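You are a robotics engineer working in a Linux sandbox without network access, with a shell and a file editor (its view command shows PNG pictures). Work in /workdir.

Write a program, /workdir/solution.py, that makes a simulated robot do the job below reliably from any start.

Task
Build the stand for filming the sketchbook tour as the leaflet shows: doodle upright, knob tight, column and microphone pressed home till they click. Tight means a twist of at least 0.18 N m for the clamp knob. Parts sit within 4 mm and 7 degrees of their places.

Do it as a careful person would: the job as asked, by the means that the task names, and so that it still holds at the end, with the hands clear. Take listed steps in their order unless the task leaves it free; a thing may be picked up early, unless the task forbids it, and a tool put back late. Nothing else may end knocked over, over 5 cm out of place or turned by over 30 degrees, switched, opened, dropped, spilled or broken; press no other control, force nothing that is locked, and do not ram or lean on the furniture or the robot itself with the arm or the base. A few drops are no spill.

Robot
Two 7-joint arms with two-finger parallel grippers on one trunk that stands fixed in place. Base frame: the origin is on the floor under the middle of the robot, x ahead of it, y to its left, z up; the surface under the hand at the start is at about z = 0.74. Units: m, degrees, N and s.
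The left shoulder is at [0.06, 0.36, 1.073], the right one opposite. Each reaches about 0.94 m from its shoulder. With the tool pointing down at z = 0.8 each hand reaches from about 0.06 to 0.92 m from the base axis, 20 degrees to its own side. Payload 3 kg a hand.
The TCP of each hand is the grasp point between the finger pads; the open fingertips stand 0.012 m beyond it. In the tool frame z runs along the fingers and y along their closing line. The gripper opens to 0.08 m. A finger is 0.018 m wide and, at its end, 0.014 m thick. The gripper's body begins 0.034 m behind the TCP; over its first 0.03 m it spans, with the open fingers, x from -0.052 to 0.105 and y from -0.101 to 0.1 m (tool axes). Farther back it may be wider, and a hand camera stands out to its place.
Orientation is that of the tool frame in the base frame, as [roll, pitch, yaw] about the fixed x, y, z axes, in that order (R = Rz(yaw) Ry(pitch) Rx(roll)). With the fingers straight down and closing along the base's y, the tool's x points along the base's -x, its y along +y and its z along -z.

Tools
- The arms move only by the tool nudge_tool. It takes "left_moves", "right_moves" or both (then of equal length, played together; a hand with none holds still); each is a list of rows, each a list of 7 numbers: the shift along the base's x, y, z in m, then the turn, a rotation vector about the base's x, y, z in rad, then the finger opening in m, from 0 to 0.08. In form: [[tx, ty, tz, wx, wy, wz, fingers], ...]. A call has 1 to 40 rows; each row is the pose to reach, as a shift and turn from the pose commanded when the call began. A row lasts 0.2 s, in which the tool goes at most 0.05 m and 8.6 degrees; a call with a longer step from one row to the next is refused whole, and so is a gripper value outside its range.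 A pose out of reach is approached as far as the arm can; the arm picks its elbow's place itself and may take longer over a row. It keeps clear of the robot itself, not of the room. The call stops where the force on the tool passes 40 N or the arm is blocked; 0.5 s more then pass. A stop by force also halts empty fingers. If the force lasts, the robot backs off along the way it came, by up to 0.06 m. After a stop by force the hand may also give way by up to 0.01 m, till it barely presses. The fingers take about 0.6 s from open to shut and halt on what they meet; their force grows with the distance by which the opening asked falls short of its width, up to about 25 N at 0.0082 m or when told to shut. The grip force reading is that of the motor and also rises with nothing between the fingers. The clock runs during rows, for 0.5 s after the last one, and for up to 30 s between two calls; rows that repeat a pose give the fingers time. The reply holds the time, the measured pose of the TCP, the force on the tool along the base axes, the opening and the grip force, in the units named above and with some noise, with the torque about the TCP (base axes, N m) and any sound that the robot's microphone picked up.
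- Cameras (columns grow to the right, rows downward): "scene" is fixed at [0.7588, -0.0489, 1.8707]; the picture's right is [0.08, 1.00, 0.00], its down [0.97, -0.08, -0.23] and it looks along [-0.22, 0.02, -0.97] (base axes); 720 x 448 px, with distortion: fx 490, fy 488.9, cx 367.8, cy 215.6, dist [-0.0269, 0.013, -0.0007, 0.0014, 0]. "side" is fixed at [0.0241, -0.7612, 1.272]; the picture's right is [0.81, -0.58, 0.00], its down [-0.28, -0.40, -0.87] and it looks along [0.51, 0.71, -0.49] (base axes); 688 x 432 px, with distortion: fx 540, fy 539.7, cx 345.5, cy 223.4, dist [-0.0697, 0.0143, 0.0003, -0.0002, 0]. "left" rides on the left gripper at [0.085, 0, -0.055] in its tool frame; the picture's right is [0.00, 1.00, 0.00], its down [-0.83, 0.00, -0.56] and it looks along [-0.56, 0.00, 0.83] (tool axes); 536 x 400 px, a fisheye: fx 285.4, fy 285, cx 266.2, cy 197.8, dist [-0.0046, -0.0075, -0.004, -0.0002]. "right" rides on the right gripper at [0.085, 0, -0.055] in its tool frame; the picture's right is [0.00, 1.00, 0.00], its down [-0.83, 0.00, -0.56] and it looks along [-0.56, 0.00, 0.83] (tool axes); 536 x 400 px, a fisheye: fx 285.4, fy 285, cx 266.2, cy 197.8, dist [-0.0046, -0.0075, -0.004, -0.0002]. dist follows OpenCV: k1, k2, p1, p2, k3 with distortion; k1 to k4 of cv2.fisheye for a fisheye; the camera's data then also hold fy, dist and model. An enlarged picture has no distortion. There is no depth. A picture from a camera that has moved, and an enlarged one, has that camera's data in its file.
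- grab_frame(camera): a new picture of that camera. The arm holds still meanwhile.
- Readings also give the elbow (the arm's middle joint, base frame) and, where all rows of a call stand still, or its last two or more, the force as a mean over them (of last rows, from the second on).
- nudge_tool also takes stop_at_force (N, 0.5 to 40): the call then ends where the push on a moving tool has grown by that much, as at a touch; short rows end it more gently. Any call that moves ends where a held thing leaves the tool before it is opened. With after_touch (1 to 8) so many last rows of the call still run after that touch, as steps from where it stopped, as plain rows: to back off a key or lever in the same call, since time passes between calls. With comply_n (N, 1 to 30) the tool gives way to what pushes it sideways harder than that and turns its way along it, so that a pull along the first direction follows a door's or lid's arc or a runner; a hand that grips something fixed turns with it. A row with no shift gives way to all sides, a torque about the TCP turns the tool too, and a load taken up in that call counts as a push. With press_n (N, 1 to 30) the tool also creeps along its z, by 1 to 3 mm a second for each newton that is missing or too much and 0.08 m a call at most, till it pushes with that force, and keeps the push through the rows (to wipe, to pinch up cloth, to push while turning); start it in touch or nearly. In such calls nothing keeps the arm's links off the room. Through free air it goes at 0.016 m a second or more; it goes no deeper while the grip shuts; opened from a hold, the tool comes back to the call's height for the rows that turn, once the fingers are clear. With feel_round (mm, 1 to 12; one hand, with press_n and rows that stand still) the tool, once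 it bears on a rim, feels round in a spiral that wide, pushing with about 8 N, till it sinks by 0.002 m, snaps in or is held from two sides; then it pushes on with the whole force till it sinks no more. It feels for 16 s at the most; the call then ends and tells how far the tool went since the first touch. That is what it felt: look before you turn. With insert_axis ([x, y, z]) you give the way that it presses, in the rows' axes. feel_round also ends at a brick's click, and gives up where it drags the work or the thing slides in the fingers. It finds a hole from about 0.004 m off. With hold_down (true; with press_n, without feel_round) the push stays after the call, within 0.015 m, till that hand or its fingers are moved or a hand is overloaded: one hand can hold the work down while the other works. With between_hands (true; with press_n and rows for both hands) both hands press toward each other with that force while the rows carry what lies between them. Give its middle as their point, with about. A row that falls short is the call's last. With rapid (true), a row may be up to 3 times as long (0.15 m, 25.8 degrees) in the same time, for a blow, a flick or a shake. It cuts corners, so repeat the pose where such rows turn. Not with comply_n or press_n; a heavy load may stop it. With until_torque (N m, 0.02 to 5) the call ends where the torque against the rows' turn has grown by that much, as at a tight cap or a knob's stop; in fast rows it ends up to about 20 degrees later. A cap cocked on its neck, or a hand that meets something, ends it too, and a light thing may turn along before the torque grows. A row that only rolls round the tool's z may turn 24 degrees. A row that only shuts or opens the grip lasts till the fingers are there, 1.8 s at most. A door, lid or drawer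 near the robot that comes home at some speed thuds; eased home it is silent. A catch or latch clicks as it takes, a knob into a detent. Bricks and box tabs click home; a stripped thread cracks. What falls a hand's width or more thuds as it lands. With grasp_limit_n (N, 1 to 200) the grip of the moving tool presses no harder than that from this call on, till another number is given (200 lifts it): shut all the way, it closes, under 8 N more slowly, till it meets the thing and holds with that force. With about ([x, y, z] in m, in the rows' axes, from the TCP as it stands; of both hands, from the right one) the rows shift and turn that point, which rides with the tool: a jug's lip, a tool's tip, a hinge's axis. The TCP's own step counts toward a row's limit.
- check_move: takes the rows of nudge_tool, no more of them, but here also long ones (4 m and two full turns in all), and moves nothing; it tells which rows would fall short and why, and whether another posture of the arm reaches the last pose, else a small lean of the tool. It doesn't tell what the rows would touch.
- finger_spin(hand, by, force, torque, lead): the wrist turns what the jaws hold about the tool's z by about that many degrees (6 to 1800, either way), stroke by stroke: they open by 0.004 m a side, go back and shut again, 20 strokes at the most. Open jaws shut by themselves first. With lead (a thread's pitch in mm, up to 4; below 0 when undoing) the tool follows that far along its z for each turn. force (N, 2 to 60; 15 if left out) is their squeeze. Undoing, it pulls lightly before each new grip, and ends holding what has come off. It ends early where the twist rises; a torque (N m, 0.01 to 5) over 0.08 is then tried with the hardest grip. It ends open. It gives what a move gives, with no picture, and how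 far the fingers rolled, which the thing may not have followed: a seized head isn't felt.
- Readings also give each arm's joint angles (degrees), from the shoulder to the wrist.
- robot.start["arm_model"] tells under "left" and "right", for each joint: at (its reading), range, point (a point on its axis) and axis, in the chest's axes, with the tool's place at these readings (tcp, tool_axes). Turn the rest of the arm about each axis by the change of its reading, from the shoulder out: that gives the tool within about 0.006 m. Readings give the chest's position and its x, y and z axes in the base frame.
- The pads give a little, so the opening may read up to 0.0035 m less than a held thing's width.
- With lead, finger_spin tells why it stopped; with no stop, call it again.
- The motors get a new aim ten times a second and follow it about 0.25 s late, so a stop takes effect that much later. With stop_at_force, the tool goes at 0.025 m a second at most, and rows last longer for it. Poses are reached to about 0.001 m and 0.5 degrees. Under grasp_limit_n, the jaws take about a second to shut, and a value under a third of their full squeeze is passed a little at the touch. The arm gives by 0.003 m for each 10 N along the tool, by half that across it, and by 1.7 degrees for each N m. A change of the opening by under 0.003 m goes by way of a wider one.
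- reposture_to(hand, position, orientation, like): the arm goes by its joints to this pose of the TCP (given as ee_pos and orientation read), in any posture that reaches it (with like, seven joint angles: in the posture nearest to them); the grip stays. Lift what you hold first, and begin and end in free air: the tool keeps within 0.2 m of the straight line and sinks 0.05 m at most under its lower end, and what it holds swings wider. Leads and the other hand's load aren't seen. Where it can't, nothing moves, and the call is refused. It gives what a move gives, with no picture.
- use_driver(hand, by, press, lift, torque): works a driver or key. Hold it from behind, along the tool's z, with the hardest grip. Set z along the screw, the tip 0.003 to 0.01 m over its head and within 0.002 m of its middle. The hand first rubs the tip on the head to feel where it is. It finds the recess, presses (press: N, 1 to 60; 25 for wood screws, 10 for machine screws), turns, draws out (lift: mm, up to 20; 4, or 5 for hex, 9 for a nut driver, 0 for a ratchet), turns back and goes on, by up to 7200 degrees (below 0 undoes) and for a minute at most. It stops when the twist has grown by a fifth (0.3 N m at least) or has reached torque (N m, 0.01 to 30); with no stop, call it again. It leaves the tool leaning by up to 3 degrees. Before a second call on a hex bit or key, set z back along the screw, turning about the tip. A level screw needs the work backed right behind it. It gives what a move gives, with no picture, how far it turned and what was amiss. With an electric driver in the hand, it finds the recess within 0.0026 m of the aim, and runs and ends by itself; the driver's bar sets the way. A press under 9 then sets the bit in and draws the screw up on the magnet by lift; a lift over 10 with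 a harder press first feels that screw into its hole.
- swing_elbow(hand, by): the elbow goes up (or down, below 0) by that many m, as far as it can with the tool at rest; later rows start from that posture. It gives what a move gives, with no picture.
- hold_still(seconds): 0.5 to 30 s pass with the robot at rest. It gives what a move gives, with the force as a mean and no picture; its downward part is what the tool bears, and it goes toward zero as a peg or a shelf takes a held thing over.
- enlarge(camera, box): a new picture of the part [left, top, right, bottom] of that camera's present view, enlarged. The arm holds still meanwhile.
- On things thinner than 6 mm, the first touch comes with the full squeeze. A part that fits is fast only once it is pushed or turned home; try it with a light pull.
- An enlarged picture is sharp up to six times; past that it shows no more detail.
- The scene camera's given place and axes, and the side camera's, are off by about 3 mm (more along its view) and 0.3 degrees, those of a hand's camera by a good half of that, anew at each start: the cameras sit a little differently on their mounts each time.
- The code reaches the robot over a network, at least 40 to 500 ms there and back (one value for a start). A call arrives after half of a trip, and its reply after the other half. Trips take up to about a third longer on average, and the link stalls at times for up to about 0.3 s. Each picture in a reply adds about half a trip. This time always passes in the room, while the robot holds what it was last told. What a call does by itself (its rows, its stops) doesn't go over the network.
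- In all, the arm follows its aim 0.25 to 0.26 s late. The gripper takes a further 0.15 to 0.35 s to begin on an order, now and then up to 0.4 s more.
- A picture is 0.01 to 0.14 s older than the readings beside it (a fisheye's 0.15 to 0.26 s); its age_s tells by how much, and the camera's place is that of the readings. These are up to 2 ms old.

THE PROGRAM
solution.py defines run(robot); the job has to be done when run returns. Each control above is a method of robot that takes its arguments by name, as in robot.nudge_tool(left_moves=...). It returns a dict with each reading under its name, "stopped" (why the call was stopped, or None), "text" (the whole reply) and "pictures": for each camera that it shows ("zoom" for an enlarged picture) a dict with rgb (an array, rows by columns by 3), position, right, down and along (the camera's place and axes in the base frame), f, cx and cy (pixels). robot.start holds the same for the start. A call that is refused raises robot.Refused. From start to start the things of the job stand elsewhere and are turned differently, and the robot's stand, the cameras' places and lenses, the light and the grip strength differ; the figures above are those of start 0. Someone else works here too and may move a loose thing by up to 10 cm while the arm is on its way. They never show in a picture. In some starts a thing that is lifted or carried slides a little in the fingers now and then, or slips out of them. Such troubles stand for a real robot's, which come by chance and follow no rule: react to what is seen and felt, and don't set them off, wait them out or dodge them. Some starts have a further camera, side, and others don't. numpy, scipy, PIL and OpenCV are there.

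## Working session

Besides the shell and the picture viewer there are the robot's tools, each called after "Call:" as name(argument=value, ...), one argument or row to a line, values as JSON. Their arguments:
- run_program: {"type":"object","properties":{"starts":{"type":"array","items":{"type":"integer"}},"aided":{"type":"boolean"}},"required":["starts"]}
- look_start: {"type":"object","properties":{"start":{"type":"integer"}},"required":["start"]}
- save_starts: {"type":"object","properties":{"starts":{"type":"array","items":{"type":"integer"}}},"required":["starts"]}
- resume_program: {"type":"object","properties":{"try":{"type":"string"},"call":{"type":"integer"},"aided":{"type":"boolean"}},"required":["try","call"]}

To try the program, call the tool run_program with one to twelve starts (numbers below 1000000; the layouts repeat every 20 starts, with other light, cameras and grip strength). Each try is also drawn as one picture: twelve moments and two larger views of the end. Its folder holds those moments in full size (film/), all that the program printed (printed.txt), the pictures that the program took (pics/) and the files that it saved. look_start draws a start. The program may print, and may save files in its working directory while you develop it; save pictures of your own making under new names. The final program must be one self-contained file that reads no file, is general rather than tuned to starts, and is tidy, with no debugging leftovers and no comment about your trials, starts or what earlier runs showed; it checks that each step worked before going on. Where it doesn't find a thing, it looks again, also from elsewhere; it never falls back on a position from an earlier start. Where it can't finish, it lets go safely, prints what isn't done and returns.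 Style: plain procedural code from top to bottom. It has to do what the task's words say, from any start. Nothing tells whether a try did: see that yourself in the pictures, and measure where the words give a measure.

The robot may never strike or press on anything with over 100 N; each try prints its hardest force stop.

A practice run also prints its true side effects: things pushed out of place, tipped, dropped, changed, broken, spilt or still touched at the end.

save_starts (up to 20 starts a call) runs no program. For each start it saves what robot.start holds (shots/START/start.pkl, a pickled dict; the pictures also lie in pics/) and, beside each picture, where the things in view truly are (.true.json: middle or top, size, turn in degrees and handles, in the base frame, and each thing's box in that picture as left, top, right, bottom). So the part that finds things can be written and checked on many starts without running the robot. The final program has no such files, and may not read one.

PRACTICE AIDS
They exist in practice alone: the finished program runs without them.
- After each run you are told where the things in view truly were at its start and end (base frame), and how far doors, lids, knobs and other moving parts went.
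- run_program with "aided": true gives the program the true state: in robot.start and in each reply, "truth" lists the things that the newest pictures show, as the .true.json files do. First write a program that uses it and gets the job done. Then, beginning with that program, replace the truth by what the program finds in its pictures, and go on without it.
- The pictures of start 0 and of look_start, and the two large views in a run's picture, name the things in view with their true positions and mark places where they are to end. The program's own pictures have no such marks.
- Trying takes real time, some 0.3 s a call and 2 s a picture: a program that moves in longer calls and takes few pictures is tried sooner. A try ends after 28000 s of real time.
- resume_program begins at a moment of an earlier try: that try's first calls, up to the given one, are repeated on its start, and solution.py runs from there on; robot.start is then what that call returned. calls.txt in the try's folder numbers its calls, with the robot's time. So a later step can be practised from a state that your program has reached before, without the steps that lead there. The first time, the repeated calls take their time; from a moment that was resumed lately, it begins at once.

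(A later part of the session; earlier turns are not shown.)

Call:
run_program(
  starts=[72,76,77,78,79,80,81,82],
  aided=true,
)

```text
start 72: the program ran to its end; ended at 874 s after 368 calls; force stops 0; side effects: none; picture: runs/027_start72/film.png
truly, at the start (base frame, m): long spacer middle [0.678, -0.404, 0.77], turned -151.0 degrees; ring light middle [0.503, 0.386, 0.757], turned -79.0 degrees; short spacer middle [0.473, -0.015, 0.758], turned 77.0 degrees; camera arm middle [0.747, -0.191, 0.757], turned -142.0 degrees; small camera middle [0.548, 0.202, 0.764], turned -30.0 degrees; battery pack middle [0.802, 0.327, 0.75], turned -10.0 degrees; book rest middle [0.603, -0.165, 0.756], turned -89.0 degrees; open doodle book middle [0.51, -0.277, 0.758], turned -89.0 degrees; square column middle [0.719, 0.313, 0.763], turned -84.0 degrees; clamp knob middle [0.516, -0.189, 0.755], turned 82.0 degrees; microphone middle [0.815, -0.327, 0.761], turned 59.0 degrees; stand parts board middle [0.609, -0.205, 0.747], turned -89.0 degrees; filming stand base middle [0.66, 0.05, 0.762], turned -90.0 degrees; stand parts board middle [0.609, 0.313, 0.749], turned -93.0 degrees; filming stand leaflet middle [0.934, 0.051, 0.873], turned -89.0 degrees
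truly, at the end (base frame, m): long spacer middle [0.73, 0.05, 0.818], turned 0.0 degrees; ring light middle [0.661, 0.05, 0.859], turned -90.0 degrees; short spacer middle [0.73, 0.05, 0.887], turned 90.0 degrees; camera arm middle [0.674, 0.05, 0.916], turned -90.0 degrees; small camera middle [0.631, 0.05, 0.917], turned 90.0 degrees; battery pack middle [0.715, -0.012, 0.766], turned 90.0 degrees; book rest middle [0.63, 0.051, 0.766], turned -90.0 degrees; open doodle book middle [0.63, 0.051, 0.776], turned -90.0 degrees; square column middle [0.73, 0.05, 0.847], turned -90.0 degrees; clamp knob middle [0.73, 0.05, 0.936], turned 48.0 degrees; microphone middle [0.682, 0.05, 0.936], turned 83.0 degrees
The stand is built.

start 76: the program ran to its end; ended at 924 s after 398 calls; force stops 0; side effects: none; picture: runs/027_start76/film.png
truly, at the start (base frame, m): long spacer middle [0.797, -0.25, 0.77], turned -19.0 degrees; ring light middle [0.573, 0.283, 0.757], turned -90.0 degrees; short spacer middle [0.503, -0.064, 0.758], turned -131.0 degrees; camera arm middle [0.616, -0.318, 0.757], turned 167.0 degrees; small camera middle [0.655, 0.171, 0.765], turned 158.0 degrees; battery pack middle [0.462, 0.059, 0.75], turned -69.0 degrees; book rest middle [0.899, -0.336, 0.75], turned 30.0 degrees; open doodle book middle [0.51, -0.395, 0.758], turned -90.0 degrees; square column middle [0.72, 0.232, 0.763], turned -120.0 degrees; clamp knob middle [0.628, -0.5, 0.749], turned 49.0 degrees; microphone middle [0.674, -0.182, 0.761], turned 65.0 degrees; stand parts board middle [0.61, -0.325, 0.747], turned -90.0 degrees; stand parts board middle [0.61, 0.225, 0.749], turned -90.0 degrees; filming stand base middle [0.66, -0.05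, 0.762], turned -90.0 degrees
truly, at the end (base frame, m): long spacer middle [0.73, -0.05, 0.818], turned 0.0 degrees; ring light middle [0.662, -0.05, 0.859], turned -90.0 degrees; short spacer middle [0.73, -0.05, 0.888], turned -90.0 degrees; camera arm middle [0.675, -0.05, 0.916], turned -90.0 degrees; small camera middle [0.631, -0.05, 0.917], turned -90.0 degrees; battery pack middle [0.716, -0.112, 0.766], turned -90.0 degrees; book rest middle [0.631, -0.049, 0.766], turned 90.0 degrees; open doodle book middle [0.631, -0.049, 0.776], turned -90.0 degrees; square column middle [0.73, -0.05, 0.847], turned -90.0 degrees; clamp knob middle [0.73, -0.05, 0.936], turned 32.0 degrees; microphone middle [0.683, -0.05, 0.936], turned 61.0 degrees
Setback: the ring light is no longer between the fingers
The stand is built.

start 77: the program ran to its end; ended at 950 s after 424 calls; force stops 0; side effects: none; picture: runs/027_start77/film.png
truly, at the start (base frame, m): long spacer middle [0.429, 0.194, 0.77], turned 120.0 degrees; ring light middle [0.457, 0.459, 0.757], turned -74.0 degrees; short spacer middle [0.633, -0.278, 0.763], turned 164.0 degrees; camera arm middle [0.655, -0.149, 0.757], turned 180.0 degrees; small camera middle [0.435, 0.097, 0.758], turned -160.0 degrees; battery pack middle [0.732, 0.343, 0.75], turned 146.0 degrees; book rest middle [0.549, -0.397, 0.75], turned -141.0 degrees; open doodle book middle [0.46, -0.246, 0.758], turned -90.0 degrees; square column middle [0.67, 0.382, 0.763], turned -97.0 degrees; clamp knob middle [0.55, -0.062, 0.755], turned -7.0 degrees; microphone middle [0.586, -0.136, 0.767], turned -88.0 degrees; stand parts board middle [0.56, -0.175, 0.747], turned -90.0 degrees;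 stand parts board middle [0.56, 0.375, 0.749], turned -90.0 degrees; filming stand base middle [0.61, 0.1, 0.762], turned -90.0 degrees; filming stand leaflet middle [0.833, 0.02, 0.873], turned -93.0 degrees
truly, at the end (base frame, m): long spacer middle [0.681, 0.1, 0.818], turned 179.0 degrees; ring light middle [0.612, 0.1, 0.859], turned -90.0 degrees; short spacer middle [0.681, 0.1, 0.888], turned 180.0 degrees; camera arm middle [0.625, 0.1, 0.916], turned -90.0 degrees; small camera middle [0.581, 0.099, 0.917], turned -90.0 degrees; battery pack middle [0.666, 0.038, 0.766], turned -91.0 degrees; book rest middle [0.581, 0.101, 0.766], turned -91.0 degrees; open doodle book middle [0.582, 0.102, 0.776], turned -90.0 degrees; square column middle [0.681, 0.1, 0.847], turned -90.0 degrees; clamp knob middle [0.681, 0.1, 0.936], turned -76.0 degrees; microphone middle [0.633, 0.1, 0.936], turned -84.0 degrees
Setback: the rest slipped out of the fingers
The stand is built.

start 78: the program ran to its end; ended at 842 s after 373 calls; force stops 0; side effects: none; picture: runs/027_start78/film.png
truly, at the start (base frame, m): long spacer middle [0.756, -0.083, 0.77], turned -74.0 degrees; ring light middle [0.523, 0.433, 0.757], turned -90.0 degrees; short spacer middle [0.738, -0.347, 0.758], turned -84.0 degrees; camera arm middle [0.655, -0.149, 0.757], turned -180.0 degrees; small camera middle [0.398, 0.202, 0.758], turned 89.0 degrees; battery pack middle [0.429, 0.339, 0.756], turned 123.0 degrees; book rest middle [0.47, -0.099, 0.756], turned 4.0 degrees; open doodle book middle [0.46, -0.245, 0.758], turned -90.0 degrees; square column middle [0.67, 0.382, 0.763], turned -83.0 degrees; clamp knob middle [0.538, -0.368, 0.749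], turned -78.0 degrees; microphone middle [0.695, -0.252, 0.767], turned -117.0 degrees; stand parts board middle [0.56, -0.175, 0.747], turned -90.0 degrees; stand parts board middle [0.56, 0.375, 0.749], turned -90.0 degrees; yellow t-shirt middle [0.761, -0.478, 0.777], its own corners (two of the hem, then the upper outer ends) [[0.68, -0.434, 0.742], [0.848, -0.409, 0.752], [0.826, -0.464, 0.741], [0.726, -0.479, 0.741]], the middle of its top edge [0.848, -0.539, 0.746], 19% lying open; filming stand base middle [0.61, 0.1, 0.762], turned -90.0 degrees; filming stand leaflet middle [0.897, 0.096, 0.873], turned -89.0 degrees
truly, at the end (base frame, m): long spacer middle [0.68, 0.099, 0.818], turned 0.0 degrees; ring light middle [0.612, 0.1, 0.859], turned -90.0 degrees; short spacer middle [0.681, 0.1, 0.888], turned 0.0 degrees; camera arm middle [0.625, 0.1, 0.916], turned -90.0 degrees; small camera middle [0.581, 0.099, 0.917], turned 90.0 degrees; battery pack middle [0.666, 0.038, 0.766], turned 90.0 degrees; book rest middle [0.581, 0.101, 0.766], turned 90.0 degrees; open doodle book middle [0.581, 0.101, 0.776], turned -90.0 degrees; square column middle [0.68, 0.1, 0.847], turned -90.0 degrees; clamp knob middle [0.68, 0.1, 0.936], turned -103.0 degrees; microphone middle [0.633, 0.1, 0.936], turned -89.0 degrees
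The stand is built.

start 79: the program ran to its end; ended at 1004 s after 454 calls; force stops 0; side effects: none; picture: runs/027_start79/film.png
truly, at the start (base frame, m): long spacer middle [0.346, -0.092, 0.77], turned 99.0 degrees; ring light middle [0.451, 0.212, 0.757], turned 164.0 degrees; short spacer middle [0.344, -0.159, 0.758], turned 39.0 degrees; camera arm middle [0.656, -0.429, 0.755], turned 93.0 degrees; small camera middle [0.497, 0.062, 0.764], turned 47.0 degrees; battery pack middle [0.63, 0.169, 0.753], turned 112.0 degrees; book rest middle [0.508, -0.374, 0.756], turned -58.0 degrees; open doodle book middle [0.369, -0.466, 0.758], turned -96.0 degrees; square column middle [0.568, 0.173, 0.763], turned -144.0 degrees; clamp knob middle [0.288, -0.485, 0.749], turned -165.0 degrees; microphone middle [0.418, -0.363, 0.767], turned 111.0 degrees; stand parts board middle [0.458, 0.168, 0.749], turned -91.0 degrees; filming stand base middle [0.51, -0.1, 0.762], turned -90.0 degrees; stand parts board middle [0.476, -0.406, 0.747], turned -96.0 degrees; filming stand leaflet middle [0.755, -0.112, 0.873], turned -86.0 degrees
truly, at the end (base frame, m): long spacer middle [0.579, -0.098, 0.818], turned 90.0 degrees; ring light middle [0.51, -0.099, 0.859], turned -90.0 degrees; short spacer middle [0.579, -0.099, 0.888], turned 90.0 degrees; camera arm middle [0.524, -0.099, 0.916], turned -90.0 degrees; small camera middle [0.48, -0.099, 0.917], turned -89.0 degrees; battery pack middle [0.564, -0.161, 0.766], turned 90.0 degrees; book rest middle [0.479, -0.099, 0.766], turned -90.0 degrees; open doodle book middle [0.478, -0.099, 0.776], turned -90.0 degrees; square column middle [0.579, -0.098, 0.847], turned -90.0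 degrees; clamp knob middle [0.579, -0.098, 0.936], turned -106.0 degrees; microphone middle [0.532, -0.099, 0.936], turned 142.0 degrees
Setback: the battery is no longer between the fingers
Setback: there is no room to look at the knob
The stand is built.

start 80: the program ran to its end; ended at 1309 s after 499 calls; force stops 0; side effects: none; picture: runs/027_start80/film.png
truly, at the start (base frame, m): long spacer middle [0.561, -0.319, 0.776], turned -41.0 degrees; ring light middle [0.566, 0.389, 0.757], turned -102.0 degrees; short spacer middle [0.44, -0.028, 0.758], turned 33.0 degrees; camera arm middle [0.838, -0.18, 0.751], turned -4.0 degrees; small camera middle [0.45, 0.059, 0.758], turned 30.0 degrees; battery pack middle [0.459, 0.264, 0.762], turned -116.0 degrees; book rest middle [0.507, -0.428, 0.75], turned -162.0 degrees; open doodle book middle [0.446, -0.282, 0.758], turned -93.0 degrees; square column middle [0.682, 0.335, 0.763], turned -92.0 degrees; clamp knob middle [0.586, -0.129, 0.755], turned -142.0 degrees; microphone middle [0.618, -0.191, 0.767], turned 24.0 degrees; stand parts board middle [0.549, -0.217, 0.747], turned -93.0 degrees; filming stand leaflet middle [0.842, 0.136, 0.873], turned -85.0 degrees; stand parts board middle [0.572, 0.327, 0.749], turned -89.0 degrees; filming stand base middle [0.61, 0.05, 0.762], turned -90.0 degrees
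truly, at the end (base frame, m): long spacer middle [0.679, 0.049, 0.818], turned 91.0 degrees; ring light middle [0.611, 0.048, 0.859], turned -89.0 degrees; short spacer middle [0.679, 0.049, 0.888], turned 1.0 degrees; camera arm middle [0.624, 0.048, 0.916], turned -89.0 degrees; small camera middle [0.58, 0.048, 0.917], turned -89.0 degrees; battery pack middle [0.665, -0.013, 0.766], turned -90.0 degrees; book rest middle [0.579, 0.048, 0.766], turned -90.0 degrees; open doodle book middle [0.579, 0.047, 0.776], turned -90.0 degrees; square column middle [0.679, 0.049, 0.847], turned -89.0 degrees; clamp knob middle [0.679, 0.049, 0.936], turned -143.0 degrees; microphone middle [0.632, 0.048, 0.936], turned 44.0 degrees
Setback: the camera slipped out of the fingers
The stand is built.

start 81: the program ran to its end; ended at 747 s after 339 calls; force stops 0; side effects: none; picture: runs/027_start81/film.png
truly, at the start (base frame, m): long spacer middle [0.675, -0.445, 0.77], turned -154.0 degrees; ring light middle [0.473, 0.23, 0.757], turned -94.0 degrees; short spacer middle [0.667, -0.53, 0.758], turned 96.0 degrees; camera arm middle [0.676, -0.294, 0.751], turned 5.0 degrees; small camera middle [0.372, -0.179, 0.758], turned 120.0 degrees; battery pack middle [0.368, -0.063, 0.75], turned 46.0 degrees; book rest middle [0.478, -0.365, 0.756], turned -90.0 degrees; open doodle book middle [0.383, -0.475, 0.758], turned -90.0 degrees; square column middle [0.616, 0.17, 0.763], turned -110.0 degrees; clamp knob middle [0.527, -0.5, 0.755], turned 132.0 degrees; microphone middle [0.439, -0.227, 0.761], turned 22.0 degrees; filming stand base middle [0.56, -0.1, 0.762], turned -90.0 degrees; stand parts board middle [0.483, -0.405,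 0.747], turned -90.0 degrees; stand parts board middle [0.505, 0.17, 0.749], turned -94.0 degrees; filming stand leaflet middle [0.843, -0.074, 0.873], turned -89.0 degrees; yellow t-shirt middle [0.711, -0.678, 0.777], its own corners (two of the hem, then the upper outer ends) [[0.63, -0.634, 0.742], [0.798, -0.609, 0.752], [0.776, -0.664, 0.741], [0.676, -0.679, 0.741]], the middle of its top edge [0.798, -0.739, 0.746], 19% lying open
truly, at the end (base frame, m): long spacer middle [0.63, -0.1, 0.818], turned 180.0 degrees; ring light middle [0.561, -0.099, 0.859], turned -90.0 degrees; short spacer middle [0.63, -0.1, 0.888], turned -90.0 degrees; camera arm middle [0.575, -0.1, 0.916], turned -90.0 degrees; small camera middle [0.531, -0.1, 0.917], turned 90.0 degrees; battery pack middle [0.615, -0.162, 0.766], turned -90.0 degrees; book rest middle [0.53, -0.099, 0.766], turned -90.0 degrees; open doodle book middle [0.53, -0.099, 0.776], turned -90.0 degrees; square column middle [0.63, -0.1, 0.847], turned -90.0 degrees; clamp knob middle [0.63, -0.1, 0.936], turned 121.0 degrees; microphone middle [0.582, -0.1, 0.936], turned -8.0 degrees
The stand is built.

start 82: the program ran to its end; ended at 882 s after 401 calls; force stops 0; side effects: none; picture: runs/027_start82/film.png
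truly, at the start (base frame, m): long spacer middle [0.505, -0.01, 0.77], turned 115.0 degrees; ring light middle [0.59, 0.377, 0.757], turned -87.0 degrees; short spacer middle [0.783, -0.1, 0.758], turned 87.0 degrees; camera arm middle [0.724, -0.315, 0.757], turned 108.0 degrees; small camera middle [0.609, 0.273, 0.765], turned -179.0 degrees; battery pack middle [0.499, 0.125, 0.75], turned -32.0 degrees; book rest middle [0.585, -0.179, 0.756], turned 111.0 degrees; open doodle book middle [0.51, -0.295, 0.758], turned -90.0 degrees; square column middle [0.739, 0.333, 0.763], turned -102.0 degrees; clamp knob middle [0.478, -0.404, 0.749], turned -28.0 degrees; microphone middle [0.809, -0.219, 0.761], turned 151.0 degrees; stand parts board middle [0.61, -0.225, 0.747], turned -90.0 degrees; stand parts board middle [0.629, 0.321, 0.749], turned -87.0 degrees; filming stand base middle [0.66, 0.05, 0.762], turned -90.0 degrees; filming stand leaflet middle [0.924, 0.031, 0.873], turned -91.0 degrees; yellow t-shirt middle [0.811, -0.528, 0.777], its own corners (two of the hem, then the upper outer ends) [[0.73, -0.484, 0.742], [0.898, -0.459, 0.752], [0.876, -0.514, 0.741], [0.776, -0.529, 0.741]], the middle of its top edge [0.898, -0.589, 0.746], 19% lying open
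truly, at the end (base frame, m): long spacer middle [0.73, 0.05, 0.818], turned 0.0 degrees; ring light middle [0.661, 0.051, 0.859], turned -91.0 degrees; short spacer middle [0.73, 0.05, 0.888], turned 179.0 degrees; camera arm middle [0.674, 0.05, 0.916], turned -91.0 degrees; small camera middle [0.631, 0.051, 0.917], turned -91.0 degrees; battery pack middle [0.715, -0.012, 0.766], turned 90.0 degrees; book rest middle [0.629, 0.051, 0.766], turned 90.0 degrees; open doodle book middle [0.63, 0.051, 0.776], turned -90.0 degrees; square column middle [0.73, 0.05, 0.847], turned -91.0 degrees; clamp knob middle [0.73, 0.05, 0.936], turned -54.0 degrees; microphone middle [0.682, 0.05, 0.936], turned 170.0 degrees
Setback: the camera slipped out of the fingers
The stand is built.
```

```bash
cd /workdir; ls runs | tail -10; for s in 72 76 77 78 79 80 81 82; do echo == $s; grep -iE 'SETBACK|hardest|thud|CAPPED|cpu|Traceback' runs/027_start$s/log.txt | cut -c1-220 | head -12; done
```

```text
026_start74
026_start75
027_start72
027_start76
027_start77
027_start78
027_start79
027_start80
027_start81
027_start82
== 72
survey {'left': [0.8, 0.5, -1.9], 'right': [0.7, -1.4, 1.1], 'scene': [13.7, -10.3, -2.3]} {'left': array([1.2 , 1.14, 1.12]), 'right': array([1.6 , 1.37, 1.28])} cpu 42
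===== battery at call 55 cpu 42
===== rest at call 81 cpu 44
===== book at call 108 cpu 49
===== column at call 132 cpu 53
===== long spacer at call 165 cpu 61
===== ring light at call 199 cpu 66
===== short spacer at call 226 cpu 72
===== arm at call 248 cpu 74
===== knob at call 278 cpu 80
===== microphone at call 306 cpu 88
===== camera at call 328 cpu 89
== 76
survey {'left': [-2.3, -1.4, 2.6], 'right': [0.3, -0.3, -1.0], 'scene': [5.5, -1.2, -7.5]} {'left': array([1.56, 1.42, 1.33]), 'right': array([1.17, 1.1 , 1.03])} cpu 51
===== battery at call 56 cpu 51
===== rest at call 79 cpu 53
===== book at call 105 cpu 58
===== column at call 130 cpu 62
===== long spacer at call 164 cpu 79
===== ring light at call 191 cpu 82
SETBACK the ring light is no longer between the fingers
===== short spacer at call 252 cpu 114
===== arm at call 278 cpu 116
===== knob at call 305 cpu 122
===== microphone at call 331 cpu 128
== 77
survey {'left': [1.3, 1.3, -1.7], 'right': [0.3, -2.2, 0.1], 'scene': [3.0, 7.5, -4.9]} {'left': array([1.21, 1.18, 1.18]), 'right': array([0.99, 0.94, 0.92])} cpu 47
===== battery at call 49 cpu 47
===== rest at call 74 cpu 49
SETBACK the rest slipped out of the fingers
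===== book at call 133 cpu 65
===== column at call 157 cpu 68
===== long spacer at call 188 cpu 77
===== ring light at call 212 cpu 80
===== short spacer at call 241 cpu 95
===== arm at call 267 cpu 98
===== knob at call 321 cpu 110
===== microphone at call 355 cpu 123
== 78
survey {'left': [-0.5, -0.5, -3.5], 'right': [0.1, 0.2, -1.1], 'scene': [-3.9, -1.2, -2.4]} {'left': array([0.8 , 0.76, 0.73]), 'right': array([0.94, 0.91, 0.89])} cpu 46
===== battery at call 55 cpu 46
===== rest at call 79 cpu 48
===== book at call 106 cpu 54
===== column at call 131 cpu 57
===== long spacer at call 182 cpu 65
===== ring light at call 205 cpu 68
===== short spacer at call 230 cpu 74
===== arm at call 255 cpu 77
===== knob at call 280 cpu 82
===== microphone at call 310 cpu 87
===== camera at call 332 cpu 89
== 79
survey {'left': [1.1, 0.7, -4.9], 'right': [1.4, 0.6, -1.2], 'scene': [4.3, -2.3, -5.6]} {'left': array([1.26, 1.2 , 1.16]), 'right': array([1.22, 1.22, 1.19])} cpu 41
===== battery at call 56 cpu 41
SETBACK the battery is no longer between the fingers
===== rest at call 158 cpu 60
===== book at call 184 cpu 66
===== column at call 207 cpu 70
===== long spacer at call 237 cpu 88
===== ring light at call 259 cpu 91
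===== short spacer at call 281 cpu 95
===== arm at call 305 cpu 97
===== knob at call 328 cpu 104
SETBACK there is no room to look at the knob
== 80
survey {'left': [0.7, -1.3, -0.7], 'right': [0.7, 0.5, -0.4], 'scene': [-2.6, 1.5, -4.3]} {'left': array([1.3 , 1.21, 1.24]), 'right': array([0.91, 0.93, 1.  ])} cpu 38
===== battery at call 49 cpu 38
===== rest at call 76 cpu 41
===== book at call 102 cpu 45
===== column at call 175 cpu 49
===== long spacer at call 210 cpu 70
===== ring light at call 241 cpu 87
===== short spacer at call 267 cpu 92
===== arm at call 292 cpu 95
===== knob at call 318 cpu 102
===== microphone at call 345 cpu 112
===== camera at call 369 cpu 114
== 81
survey {'left': [0.1, 0.3, -1.9], 'right': [0.0, -0.1, -0.5], 'scene': [3.2, -3.3, -3.6]} {'left': array([1.12, 1.08, 1.02]), 'right': array([0.99, 0.93, 0.87])} cpu 45
===== battery at call 50 cpu 45
===== rest at call 73 cpu 47
===== book at call 95 cpu 51
===== column at call 122 cpu 54
===== long spacer at call 151 cpu 64
===== ring light at call 175 cpu 67
===== short spacer at call 201 cpu 72
===== arm at call 227 cpu 75
===== knob at call 252 cpu 83
===== microphone at call 280 cpu 91
===== camera at call 302 cpu 93
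== 82
survey {'left': [-0.5, 0.1, 1.4], 'right': [-0.5, -0.5, 0.6], 'scene': [1.6, 3.1, -4.7]} {'left': array([1.1 , 1.11, 1.13]), 'right': array([1.18, 1.2 , 1.25])} cpu 51
===== battery at call 57 cpu 51
===== rest at call 83 cpu 53
===== book at call 107 cpu 57
===== column at call 131 cpu 61
===== long spacer at call 165 cpu 73
===== ring light at call 195 cpu 78
===== short spacer at call 222 cpu 84
===== arm at call 246 cpu 87
===== knob at call 275 cpu 97
===== microphone at call 304 cpu 104
===== camera at call 331 cpu 107
```

```bash
cd /workdir; cat dev/p5_plan.py
```

```text
# ---------------------------------------------------------------- choosing how to hold a part

# What a part sits on, its place there (mm), and the height above its place at which it meets the stand (mm).
SEATS = {
    'battery': ('base', (55.2, -62.1, 16), 5.8),
    'rest': ('base', (-30, 0, 15.8), 7),
    'book': ('rest', (0, 0, 17.2), 3.5),
    'column': ('base', (70.3, 0, 17.4), 26.3),
    'long spacer': ('column', (0, 0, 30.2), 149.1),
    'ring light': ('column', (0, 0, 90.2), 89.1),
    'short spacer': ('column', (0, 0, 112.2), 67.1),
    'arm': ('column', (0, 0, 147.2), 32.1),
    'knob': ('column', (0, 0, 169.2), 10.1),
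    'microphone': ('arm', (-48, 0, 10), 6.8),
    'camera': ('arm', (-100.3, 0, -6), 16),
}
SLEEVES = ('long spacer', 'ring light', 'short spacer', 'arm')
SAGGING = ('ring light', 'arm')

# Middle of a hold (mm), direction in which the fingers close (degrees from x, or None for z), width (mm),
# how far the TCP may stay short of the middle (mm, the first is best), and what speaks against the hold.
HOLDS = {
    'battery': [((x, 0, 10), 90, 30, (11.5, 14), abs(x) / 12) for x in (0, 12, 20)]
    + [((0, 0, 10), 0, 64, (11.5, 14), 2), ((0, 0, 10), None, 20, (4, 9), 2)],
    'rest': [((0, y, 4), 0, 58, (10, 12, 15), y / 10) for y in (0, 14)] + [((0, 35.7, 14), 0, 58.4, (4, 9), 2.5)],
    'book': [((0, y, 1), 0, 49, (5.5, 8.8, 12), abs(y) / 10) for y in (0, 12, -12)],
    'column': [((0, 0, z), 90, 16, (3, 6, 8), abs(z - 90) / 25) for z in (90, 105, 75, 115, 60, 150, 156)],
    'long spacer': [((0, 0, z), 90, 26, (0, 4, 8), 0.3 * k) for k, z in enumerate((50, 55, 40, 30))]
    + [((0, 0, 30), None, 60, (4, 8), 3)],
    'ring light': [((x, 0, 5.5), 90, 16, (8.5, 11), 0.3 * k) for k, x in enumerate((-38, -28))]
    + [((-100 + 42 * np.cos(a), 42 * np.sin(a), 7.4), np.degrees(a), 16, (6.5, 9), 2.5)
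       for a in np.radians([45, -45, 90, -90])],
    'short spacer': [((0, 0, z), 90, 26, (0, 4, 8), 0.3 * k) for k, z in enumerate((30, 25, 17.5))]
    + [((0, 0, 17.5), None, 35, (4, 8), 3)],
    'arm': [((x, 0, 4.8), 90, 21.6, (9.2, 11.5), 0.5 * k) for k, x in enumerate((-50, -34, -62, -26))]
    + [((-100, 0, 2.5), 90, 65.6, (11.3,), 3)],
    'knob': [((0, 0, 11), 90, 31, (3.7, 6.5, 9.3), 0), ((0, 0, 9), None, 18, (2, 6), 3)],
    'microphone': [((0, 0, 28.5), 90, 21.2, (3.7, 7, 9.5), 0), ((0, 0, 9), 90, 16, (6, 9), 4)],
    'camera': [((0, 0, 24), 90, 56, (6, 10), 0), ((0, 0, 24), 0, 40, (6, 10), 0.5), ((0, 0, 18.3), None, 36.6, (3, 8), 2)],
}


def seat(job, name):
    parent, place, _ = SEATS[name]
    return job.where[parent] @ pose(np.array(place) * MM)


def equals(name, T):
    """The poses that are as good as T; the book has a way up."""
    return [T] if name == 'book' else twins(name, T)


@lru_cache(None)
def grips(name):
    """All ways to hold a part: what speaks against each, the tool's pose in the part's frame, and the width."""
    found = []
    for middle, across, width, shorts, cost in HOLDS[name]:
        site = pose(np.array(middle) * MM, (90, 0, 0) if across is None else (0, 0, across - 90))
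        boxes = gripper_boxes(min(WIDE, (width + 8) * MM))
        for quarter, more, flip in product(range(0, 360, 90), (-30, -15, -7.5, 0, 7.5, 15, 30, 45), (0, 180)):
            T = site @ pose(turn=(0, quarter + more, 0)) @ DOWN @ pose(turn=(0, 0, flip))
            collar_hidden = name in SAGGING and inverse(T)[0, 3] < 0
            for k, short in enumerate(shorts):
                if box_gap(backed(T, short * MM), *boxes, MODELS[name]['shell']) > 0.9 * MM:
                    found.append((cost + 0.8 * k + (more != 0) + 4 * collar_hidden, backed(T, short * MM), width * MM))
    return [np.array(column) for column in zip(*found)]


def strain(job, hand, poses, steepest=92):
    """How awkward each of many tool poses is for an arm; infinite if out of reach or in the table."""
    lean = np.degrees(np.arccos(np.clip(-poses[..., 2, 2], -1, 1)))
    wrist = poses[..., :2, 3] - 0.207 * poses[..., :2, 2] - (0.06, 0.36 * HANDS[hand])
    yaw = np.arctan2(-poses[..., 1, 0] - poses[..., 0, 1], poses[..., 1, 1] - poses[..., 0, 0])
    twist = (np.degrees(yaw - np.arctan2(wrist[..., 1], wrist[..., 0])) + 40 * HANDS[hand] + 180) % 360 - 180
    reach, to_other_arm = (np.linalg.norm(wrist + (0, across * HANDS[hand]), axis=-1) for across in (0, 0.72))
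    middles, halves = gripper_boxes(0.02)
    low = poses[..., 2, 3] + (poses[..., 2, :3] @ middles.T - abs(poses[..., 2, :3]) @ halves.T).min(-1)
    cost = (lean / 32) ** 2 + (twist / 140) ** 4 + (twist / 200) ** 2 + (reach / 0.76) ** 6 + (0.32 / to_other_arm) ** 8
    return np.where((lean < steepest) & (reach < 0.81) & (low > job.table), cost, np.inf)


def fall_for(name, hold):
    """How far over its place a sleeve has to be let go, for the hand to stay clear of the column."""
    middles, halves = gripper_boxes(0.04)
    lines = [(0, 0, 179.3), (3, 0, 179.3), (-3, 0, 179.3), (8, 8, 168), (8, -8, 168), (-8, 8, 168), (-8, -8, 168)]
    depths = np.arange(0, 90, 1.5)
    points = (np.array(lines)[:, None] - depths[:, None] * UP - SEATS[name][1]) * MM
    inside = (abs(carry(inverse(hold), points)[:, :, None] - middles[:6]) < halves[:6] + 1.2 * MM).all(3).any((0, 2))
    return (depths[inside].max() + 1.5) * MM if inside.any() else 0.0


def crowding(job, poses, opening, exact, rough):
    """What speaks against some tool poses for their nearness to things; infinite if one would touch."""
    boxes, least = gripper_boxes(opening), 12 * MM
    for T in poses:
        least = min(least, box_gap(T, *boxes, rough, far=12 * MM))
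        if least < 2 * MM or box_gap(T, *boxes, exact, job.table, 2 * MM) < 0.9 * MM:
            return np.inf
    return (12 - least / MM) ** 2 / 25


def rate_pick(job, hand, T, width, exact, rough):
    """The cost of taking a part with this tool pose, and the opening for it."""
    for extra, room in [(0, 14 * MM), (1, 8 * MM)]:
        opening = min(WIDE, width + room)
        cost = crowding(job, [backed(T, by) for by in (0, 0.02, 0.045, HOVER)] + [shifted(T, LIFT * UP)], opening, exact, rough)
        if cost < np.inf and all(arm_fits(job, hand, backed(T, by), exact, rough) for by in (0, HOVER)):
            return cost + extra + 3 * job.shunned.count(sign_of(hand, T)), opening
    return np.inf, None


def rate_place(job, hand, T, width, exact, rough, rise):
    """The cost of letting go of a part with this tool pose, coming from so far above."""
    stops = [T, shifted(T, rise * UP), backed(T, 0.02), backed(T, 0.04)]
    cost = crowding(job, stops, min(WIDE, width + 7 * MM), exact, rough)
    if cost < np.inf and all(arm_fits(job, hand, stop, exact, rough) for stop in stops[:2]):
        return cost + 3 * job.shunned.count(sign_of(hand, T)), None
    return np.inf, None


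def cheapest(costs, rate, bound):
    """Cost, number and detail of the best option under a bound, rating no more of them than needed."""
    best = np.inf, None, None
    for k in np.argsort(costs):
        if costs[k] >= min(bound, best[0]):
            break
        extra, detail = rate(k)
        if costs[k] + extra < min(bound, best[0]):
            best = costs[k] + extra, k, detail
    return best


def rolled(poses, degrees):
    """Tool poses tipped about the TCP, so that one finger stands higher than the other."""
    out = poses.copy()
    axes = unit(np.cross(poses[..., :3, 1], UP)).reshape(-1, 3)
    turns = Rotation.from_rotvec(axes * np.radians(degrees)).as_matrix().reshape(poses.shape[:-2] + (3, 3))
    out[..., :3, :3] = turns @ poses[..., :3, :3]
    return out


def ways_to_pick(name, T):
    """For each grip the tool poses that give it on a part that lies so, and what speaks against their rolls."""
    picks = np.array(equals(name, T)) @ grips(name)[1][:, None]
    rolls, roll_costs = ([0, 8, -8, 15, -15], [0, 1.6, 1.6, 3, 3]) if name == 'column' else ([0, 7, -7], [0, 3, 3])
    return np.concatenate([rolled(picks, roll) for roll in rolls], axis=1), np.repeat(roll_costs, picks.shape[1])


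def surroundings(job, name, poses):
    """Points on the well known and on the roughly known things near some poses of a part."""
    known = [other for other in job.where if other in job.fitted or 'board' in other]
    clouds = [np.concatenate([carry(job.where[other], MODELS[other]['shell']) for other in known]),
              obstacles(job, known + [name])]
    tree = cKDTree(np.array(poses)[:, :2, 3])
    return [points[tree.query(points[:, :2])[0] < reach] for points, reach in zip(clouds, (0.33, 0.5))]


def plan_move(job, name, goals, onto_stand, like=None):
    """The easiest hand and grip that take a part from where it lies to one of some poses, or None.

    With like, only that plan's hand and grips that are turned about as its are weighed."""
    start = job.where[name]
    exact, rough = surroundings(job, name, [start])
    at_pick = np.concatenate([exact, carry(start, MODELS[name]['shell'])]), rough
    at_place = surroundings(job, name, goals)
    costs, holds, widths = grips(name)
    ends = np.array([T for goal in goals for T in equals(name, goal)])
    (picks, roll_costs), places = ways_to_pick(name, start), ends @ holds[:, None]
    if like:
        roll_costs = np.where(np.einsum('ijkl,kl->ij', picks[..., :3, :3], like.pick[:3, :3]) > 2.8, roll_costs, np.inf)
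    falls = np.zeros(places.shape[:2])
    if onto_stand and name in SLEEVES:
        for k, twin in np.argwhere((places[..., 2, 2] < 0.05) & np.isfinite(roll_costs + costs[:, None]).any(1)[:, None]):
            same = np.flatnonzero(ends[:twin, 2, 2] * ends[twin, 2, 2] > 0)
            falls[k, twin] = falls[k, same[0]] if len(same) else fall_for(name, inverse(goals[0]) @ places[k, twin])
    places[..., 2, 3] += falls
    rise = (SEATS[name][2] + 15) * MM if onto_stand else 0.03
    choices = []
    for hand in [like.hand] if like else HANDS:
        pick_costs = strain(job, hand, picks) + roll_costs
        place_costs = strain(job, hand, places, 3 if onto_stand and name == 'knob' else 92) + falls / (5 * MM)
        least = costs + pick_costs.min(1) + place_costs.min(1)
        choices += [(least[k], k, hand, pick_costs[k], place_costs[k]) for k in np.flatnonzero(least < np.inf)]
    best, bound = None, 22
    for least, k, hand, pick_costs, place_costs in sorted(choices, key=lambda choice: choice[0]):
        if least >= bound:
            break
        pick_cost, i, opening = cheapest(
            pick_costs, lambda i: rate_pick(job, hand, picks[k, i], widths[k], *at_pick),
            bound - costs[k] - place_costs.min())
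        place_cost, j, _ = cheapest(
            place_costs, lambda j: rate_place(job, hand, places[k, j], widths[k], *at_place, rise - falls[k, j]),
            bound - costs[k] - pick_cost)
        if place_cost < np.inf:
            bound = costs[k] + pick_cost + place_cost
            goal = goals[j * len(goals) // len(ends)]
            best = SimpleNamespace(name=name, hand=hand, grip=inverse(ends[j] @ holds[k]) @ goal, width=widths[k],
                                   pick=picks[k, i], place=places[k, j], opening=opening, start=start, goal=goal,
                                   onto_stand=onto_stand, fall=falls[k, j], cost=bound)
    return best


def sign_of(hand, T):
    """A coarse name for a tool pose, by which one that failed is known again."""
    return hand, *np.rint(T[:3, 3] / 0.02), *np.rint(2 * T[:3, 0])


def free_places(job, name, turn, apart=0.0, side=0):
    """Poses in which a part that is turned so has room, the best for each of some yaws.

    They are so far apart from the stand and, if it can be, on one side of the table."""
    things = obstacles(job, [name])
    stand = job.where['base'][:3, 3]
    spots = np.array([(x, y, 0) for x in np.arange(0.34, 0.76, 0.02) for y in np.arange(-0.72, 0.55, 0.02)])
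    spots[:, 2] = level_at(job, spots)
    inside = -spots[:, :2] @ job.table_top[:, :2].T - job.table_top[:, 2]
    trees = {z: cKDTree(things[things[:, 2] > z + 2 * MM, :2]) for z in set(spots[:, 2])}
    tall = cKDTree(things[things[:, 2] > job.table + 0.028, :2]).query(spots[:, :2])[0]
    away = np.linalg.norm(spots[:, :2] - stand[:2], axis=1)
    places = []
    for yaw in range(0, 360 if any(turn) else PERIOD[name] or 1, 45):
        T = pose(turn=(0, 0, yaw)) @ resting(name, turn)
        outline = carry(T, MODELS[name]['shell'][::1 + len(MODELS[name]['shell']) // 60])
        feet, room = spots[:, None] + outline, np.zeros(len(spots))
        to_edge = (inside - (outline[:, :2] @ job.table_top[:, :2].T).max(0)).min(1)
        level = (level_at(job, feet) == spots[:, 2:]).all(1) & (spots[:, 2] < job.table + 0.01)
        for z, tree in trees.items():
            some = (spots[:, 2] == z) & level & (away > apart) & (to_edge > 0.03)
            room[some] = tree.query(feet[some, :, :2], distance_upper_bound=0.06)[0].min(1)
        merit = np.minimum(room, 0.06) + 0.5 * np.minimum(tall, 0.16) + 0.5 * np.minimum(to_edge, 0.08)
        merit += 0.5 * np.minimum(side * spots[:, 1], 0) - 0.1 * abs(spots[:, 0] - 0.52) - 0.05 * abs(away - 0.3)
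        if room.max() > 12 * MM:
            places.append(shifted(T, spots[np.argmax(np.where(room > 12 * MM, merit, -1))]))
    return places


def plan_aside(job, name, turn, apart=0.0):
    """A move that lays a part on a free spot, turned so, on the side of either hand; or None."""
    for side in (0, 1, -1):
        places = free_places(job, name, turn, apart, side)
        plan = plan_move(job, name, places, False) if places else None
        if plan:
            return plan
    return None


def turns_to_rest_in(name):
    return TUMBLES[name] if name == 'column' else [(0, 0, 0)] + TUMBLES[name]


def imagined(job, where, fitted=()):
    """A copy of the job in which some parts are elsewhere."""
    return SimpleNamespace(**{**vars(job), 'where': {**job.where, **where}, 'fitted': [*job.fitted, *fitted]})


def pick_cost(job, name, limit=12):
    """How hard it is to take a part at all, up to a limit."""
    start = job.where[name]
    exact, rough = surroundings(job, name, [start])
    costs, _, widths = grips(name)
    picks, roll_costs = ways_to_pick(name, start)
    found = limit
    for hand in HANDS:
        def rate(k):
            hold, twin = divmod(k, picks.shape[1])
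            return rate_pick(job, hand, picks[hold, twin], widths[hold], exact, rough)
        found = min(found, cheapest((costs[:, None] + roll_costs + strain(job, hand, picks)).ravel(), rate, found)[0])
    return found


def plan_clearing(job):
    """A move that takes a part out of the way before the growing stand keeps the hands from it, or None."""
    later = job
    for name in PARTS:
        if name in job.fitted:
            continue
        if name in job.where and name not in job.cleared and pick_cost(later, name) > pick_cost(job, name) + 4:
            plan = plan_aside(job, name, (0, 0, 0), 0.22)
            if plan:
                return plan
        later = imagined(later, {name: seat(later, name)}, [name])
    return None


def uprightness(name, T):
    return max(twin[2, 2] for twin in twins(name, T))


def plan_fitting(job, name):
    """The next move of a part: to its place, or where that is hard, to a spot from which it is easier; or None."""
    best = plan_move(job, name, [seat(job, name)], True)
    if best is None and pick_cost(job, name, 20) == 20:
        return None
    bound = best.cost - 4 if best else np.inf
    for turn in turns_to_rest_in(name):
        first = plan_aside(job, name, turn) if bound > 5 else None
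        if first:
            then = plan_move(imagined(job, {name: first.goal}), name, [seat(job, name)], True)
            gain = uprightness(name, first.goal) - uprightness(name, job.where[name])
            if then or gain > 0.3 or gain > -0.3 and name not in job.cleared:
                cost = 0.5 * first.cost + (then.cost if then else 60 - 20 * gain)
                if cost < bound:
                    best, bound = first, cost
        if best and bound < 35 and not any(turn):
            break
    return best


def plan_making_room(job, name):
    """A move that takes away the nearest loose part that keeps the hands from another one, or None."""
    here = outline_points(name, job.where[name])
    gaps = {other: cKDTree(here).query(outline_points(other, job.where[other]))[0].min() for other in PARTS
            if other in job.where and other != name and other not in job.fitted + job.cleared}
    for other in sorted(gaps, key=gaps.get):
        for turn in turns_to_rest_in(other) if gaps[other] < 0.12 and pick_cost(job, other) < 12 else []:
            plan = plan_aside(job, other, turn)
            if plan:
                return plan
    return None


def plan_next(job, name):
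    """The next move toward getting a part into its place."""
    plan = (plan_clearing(job) if name == 'column' else None) or plan_fitting(job, name) or plan_making_room(job, name)
    if plan is None:
        raise Setback('no grip takes the %s toward its place' % name)
    return plan
```

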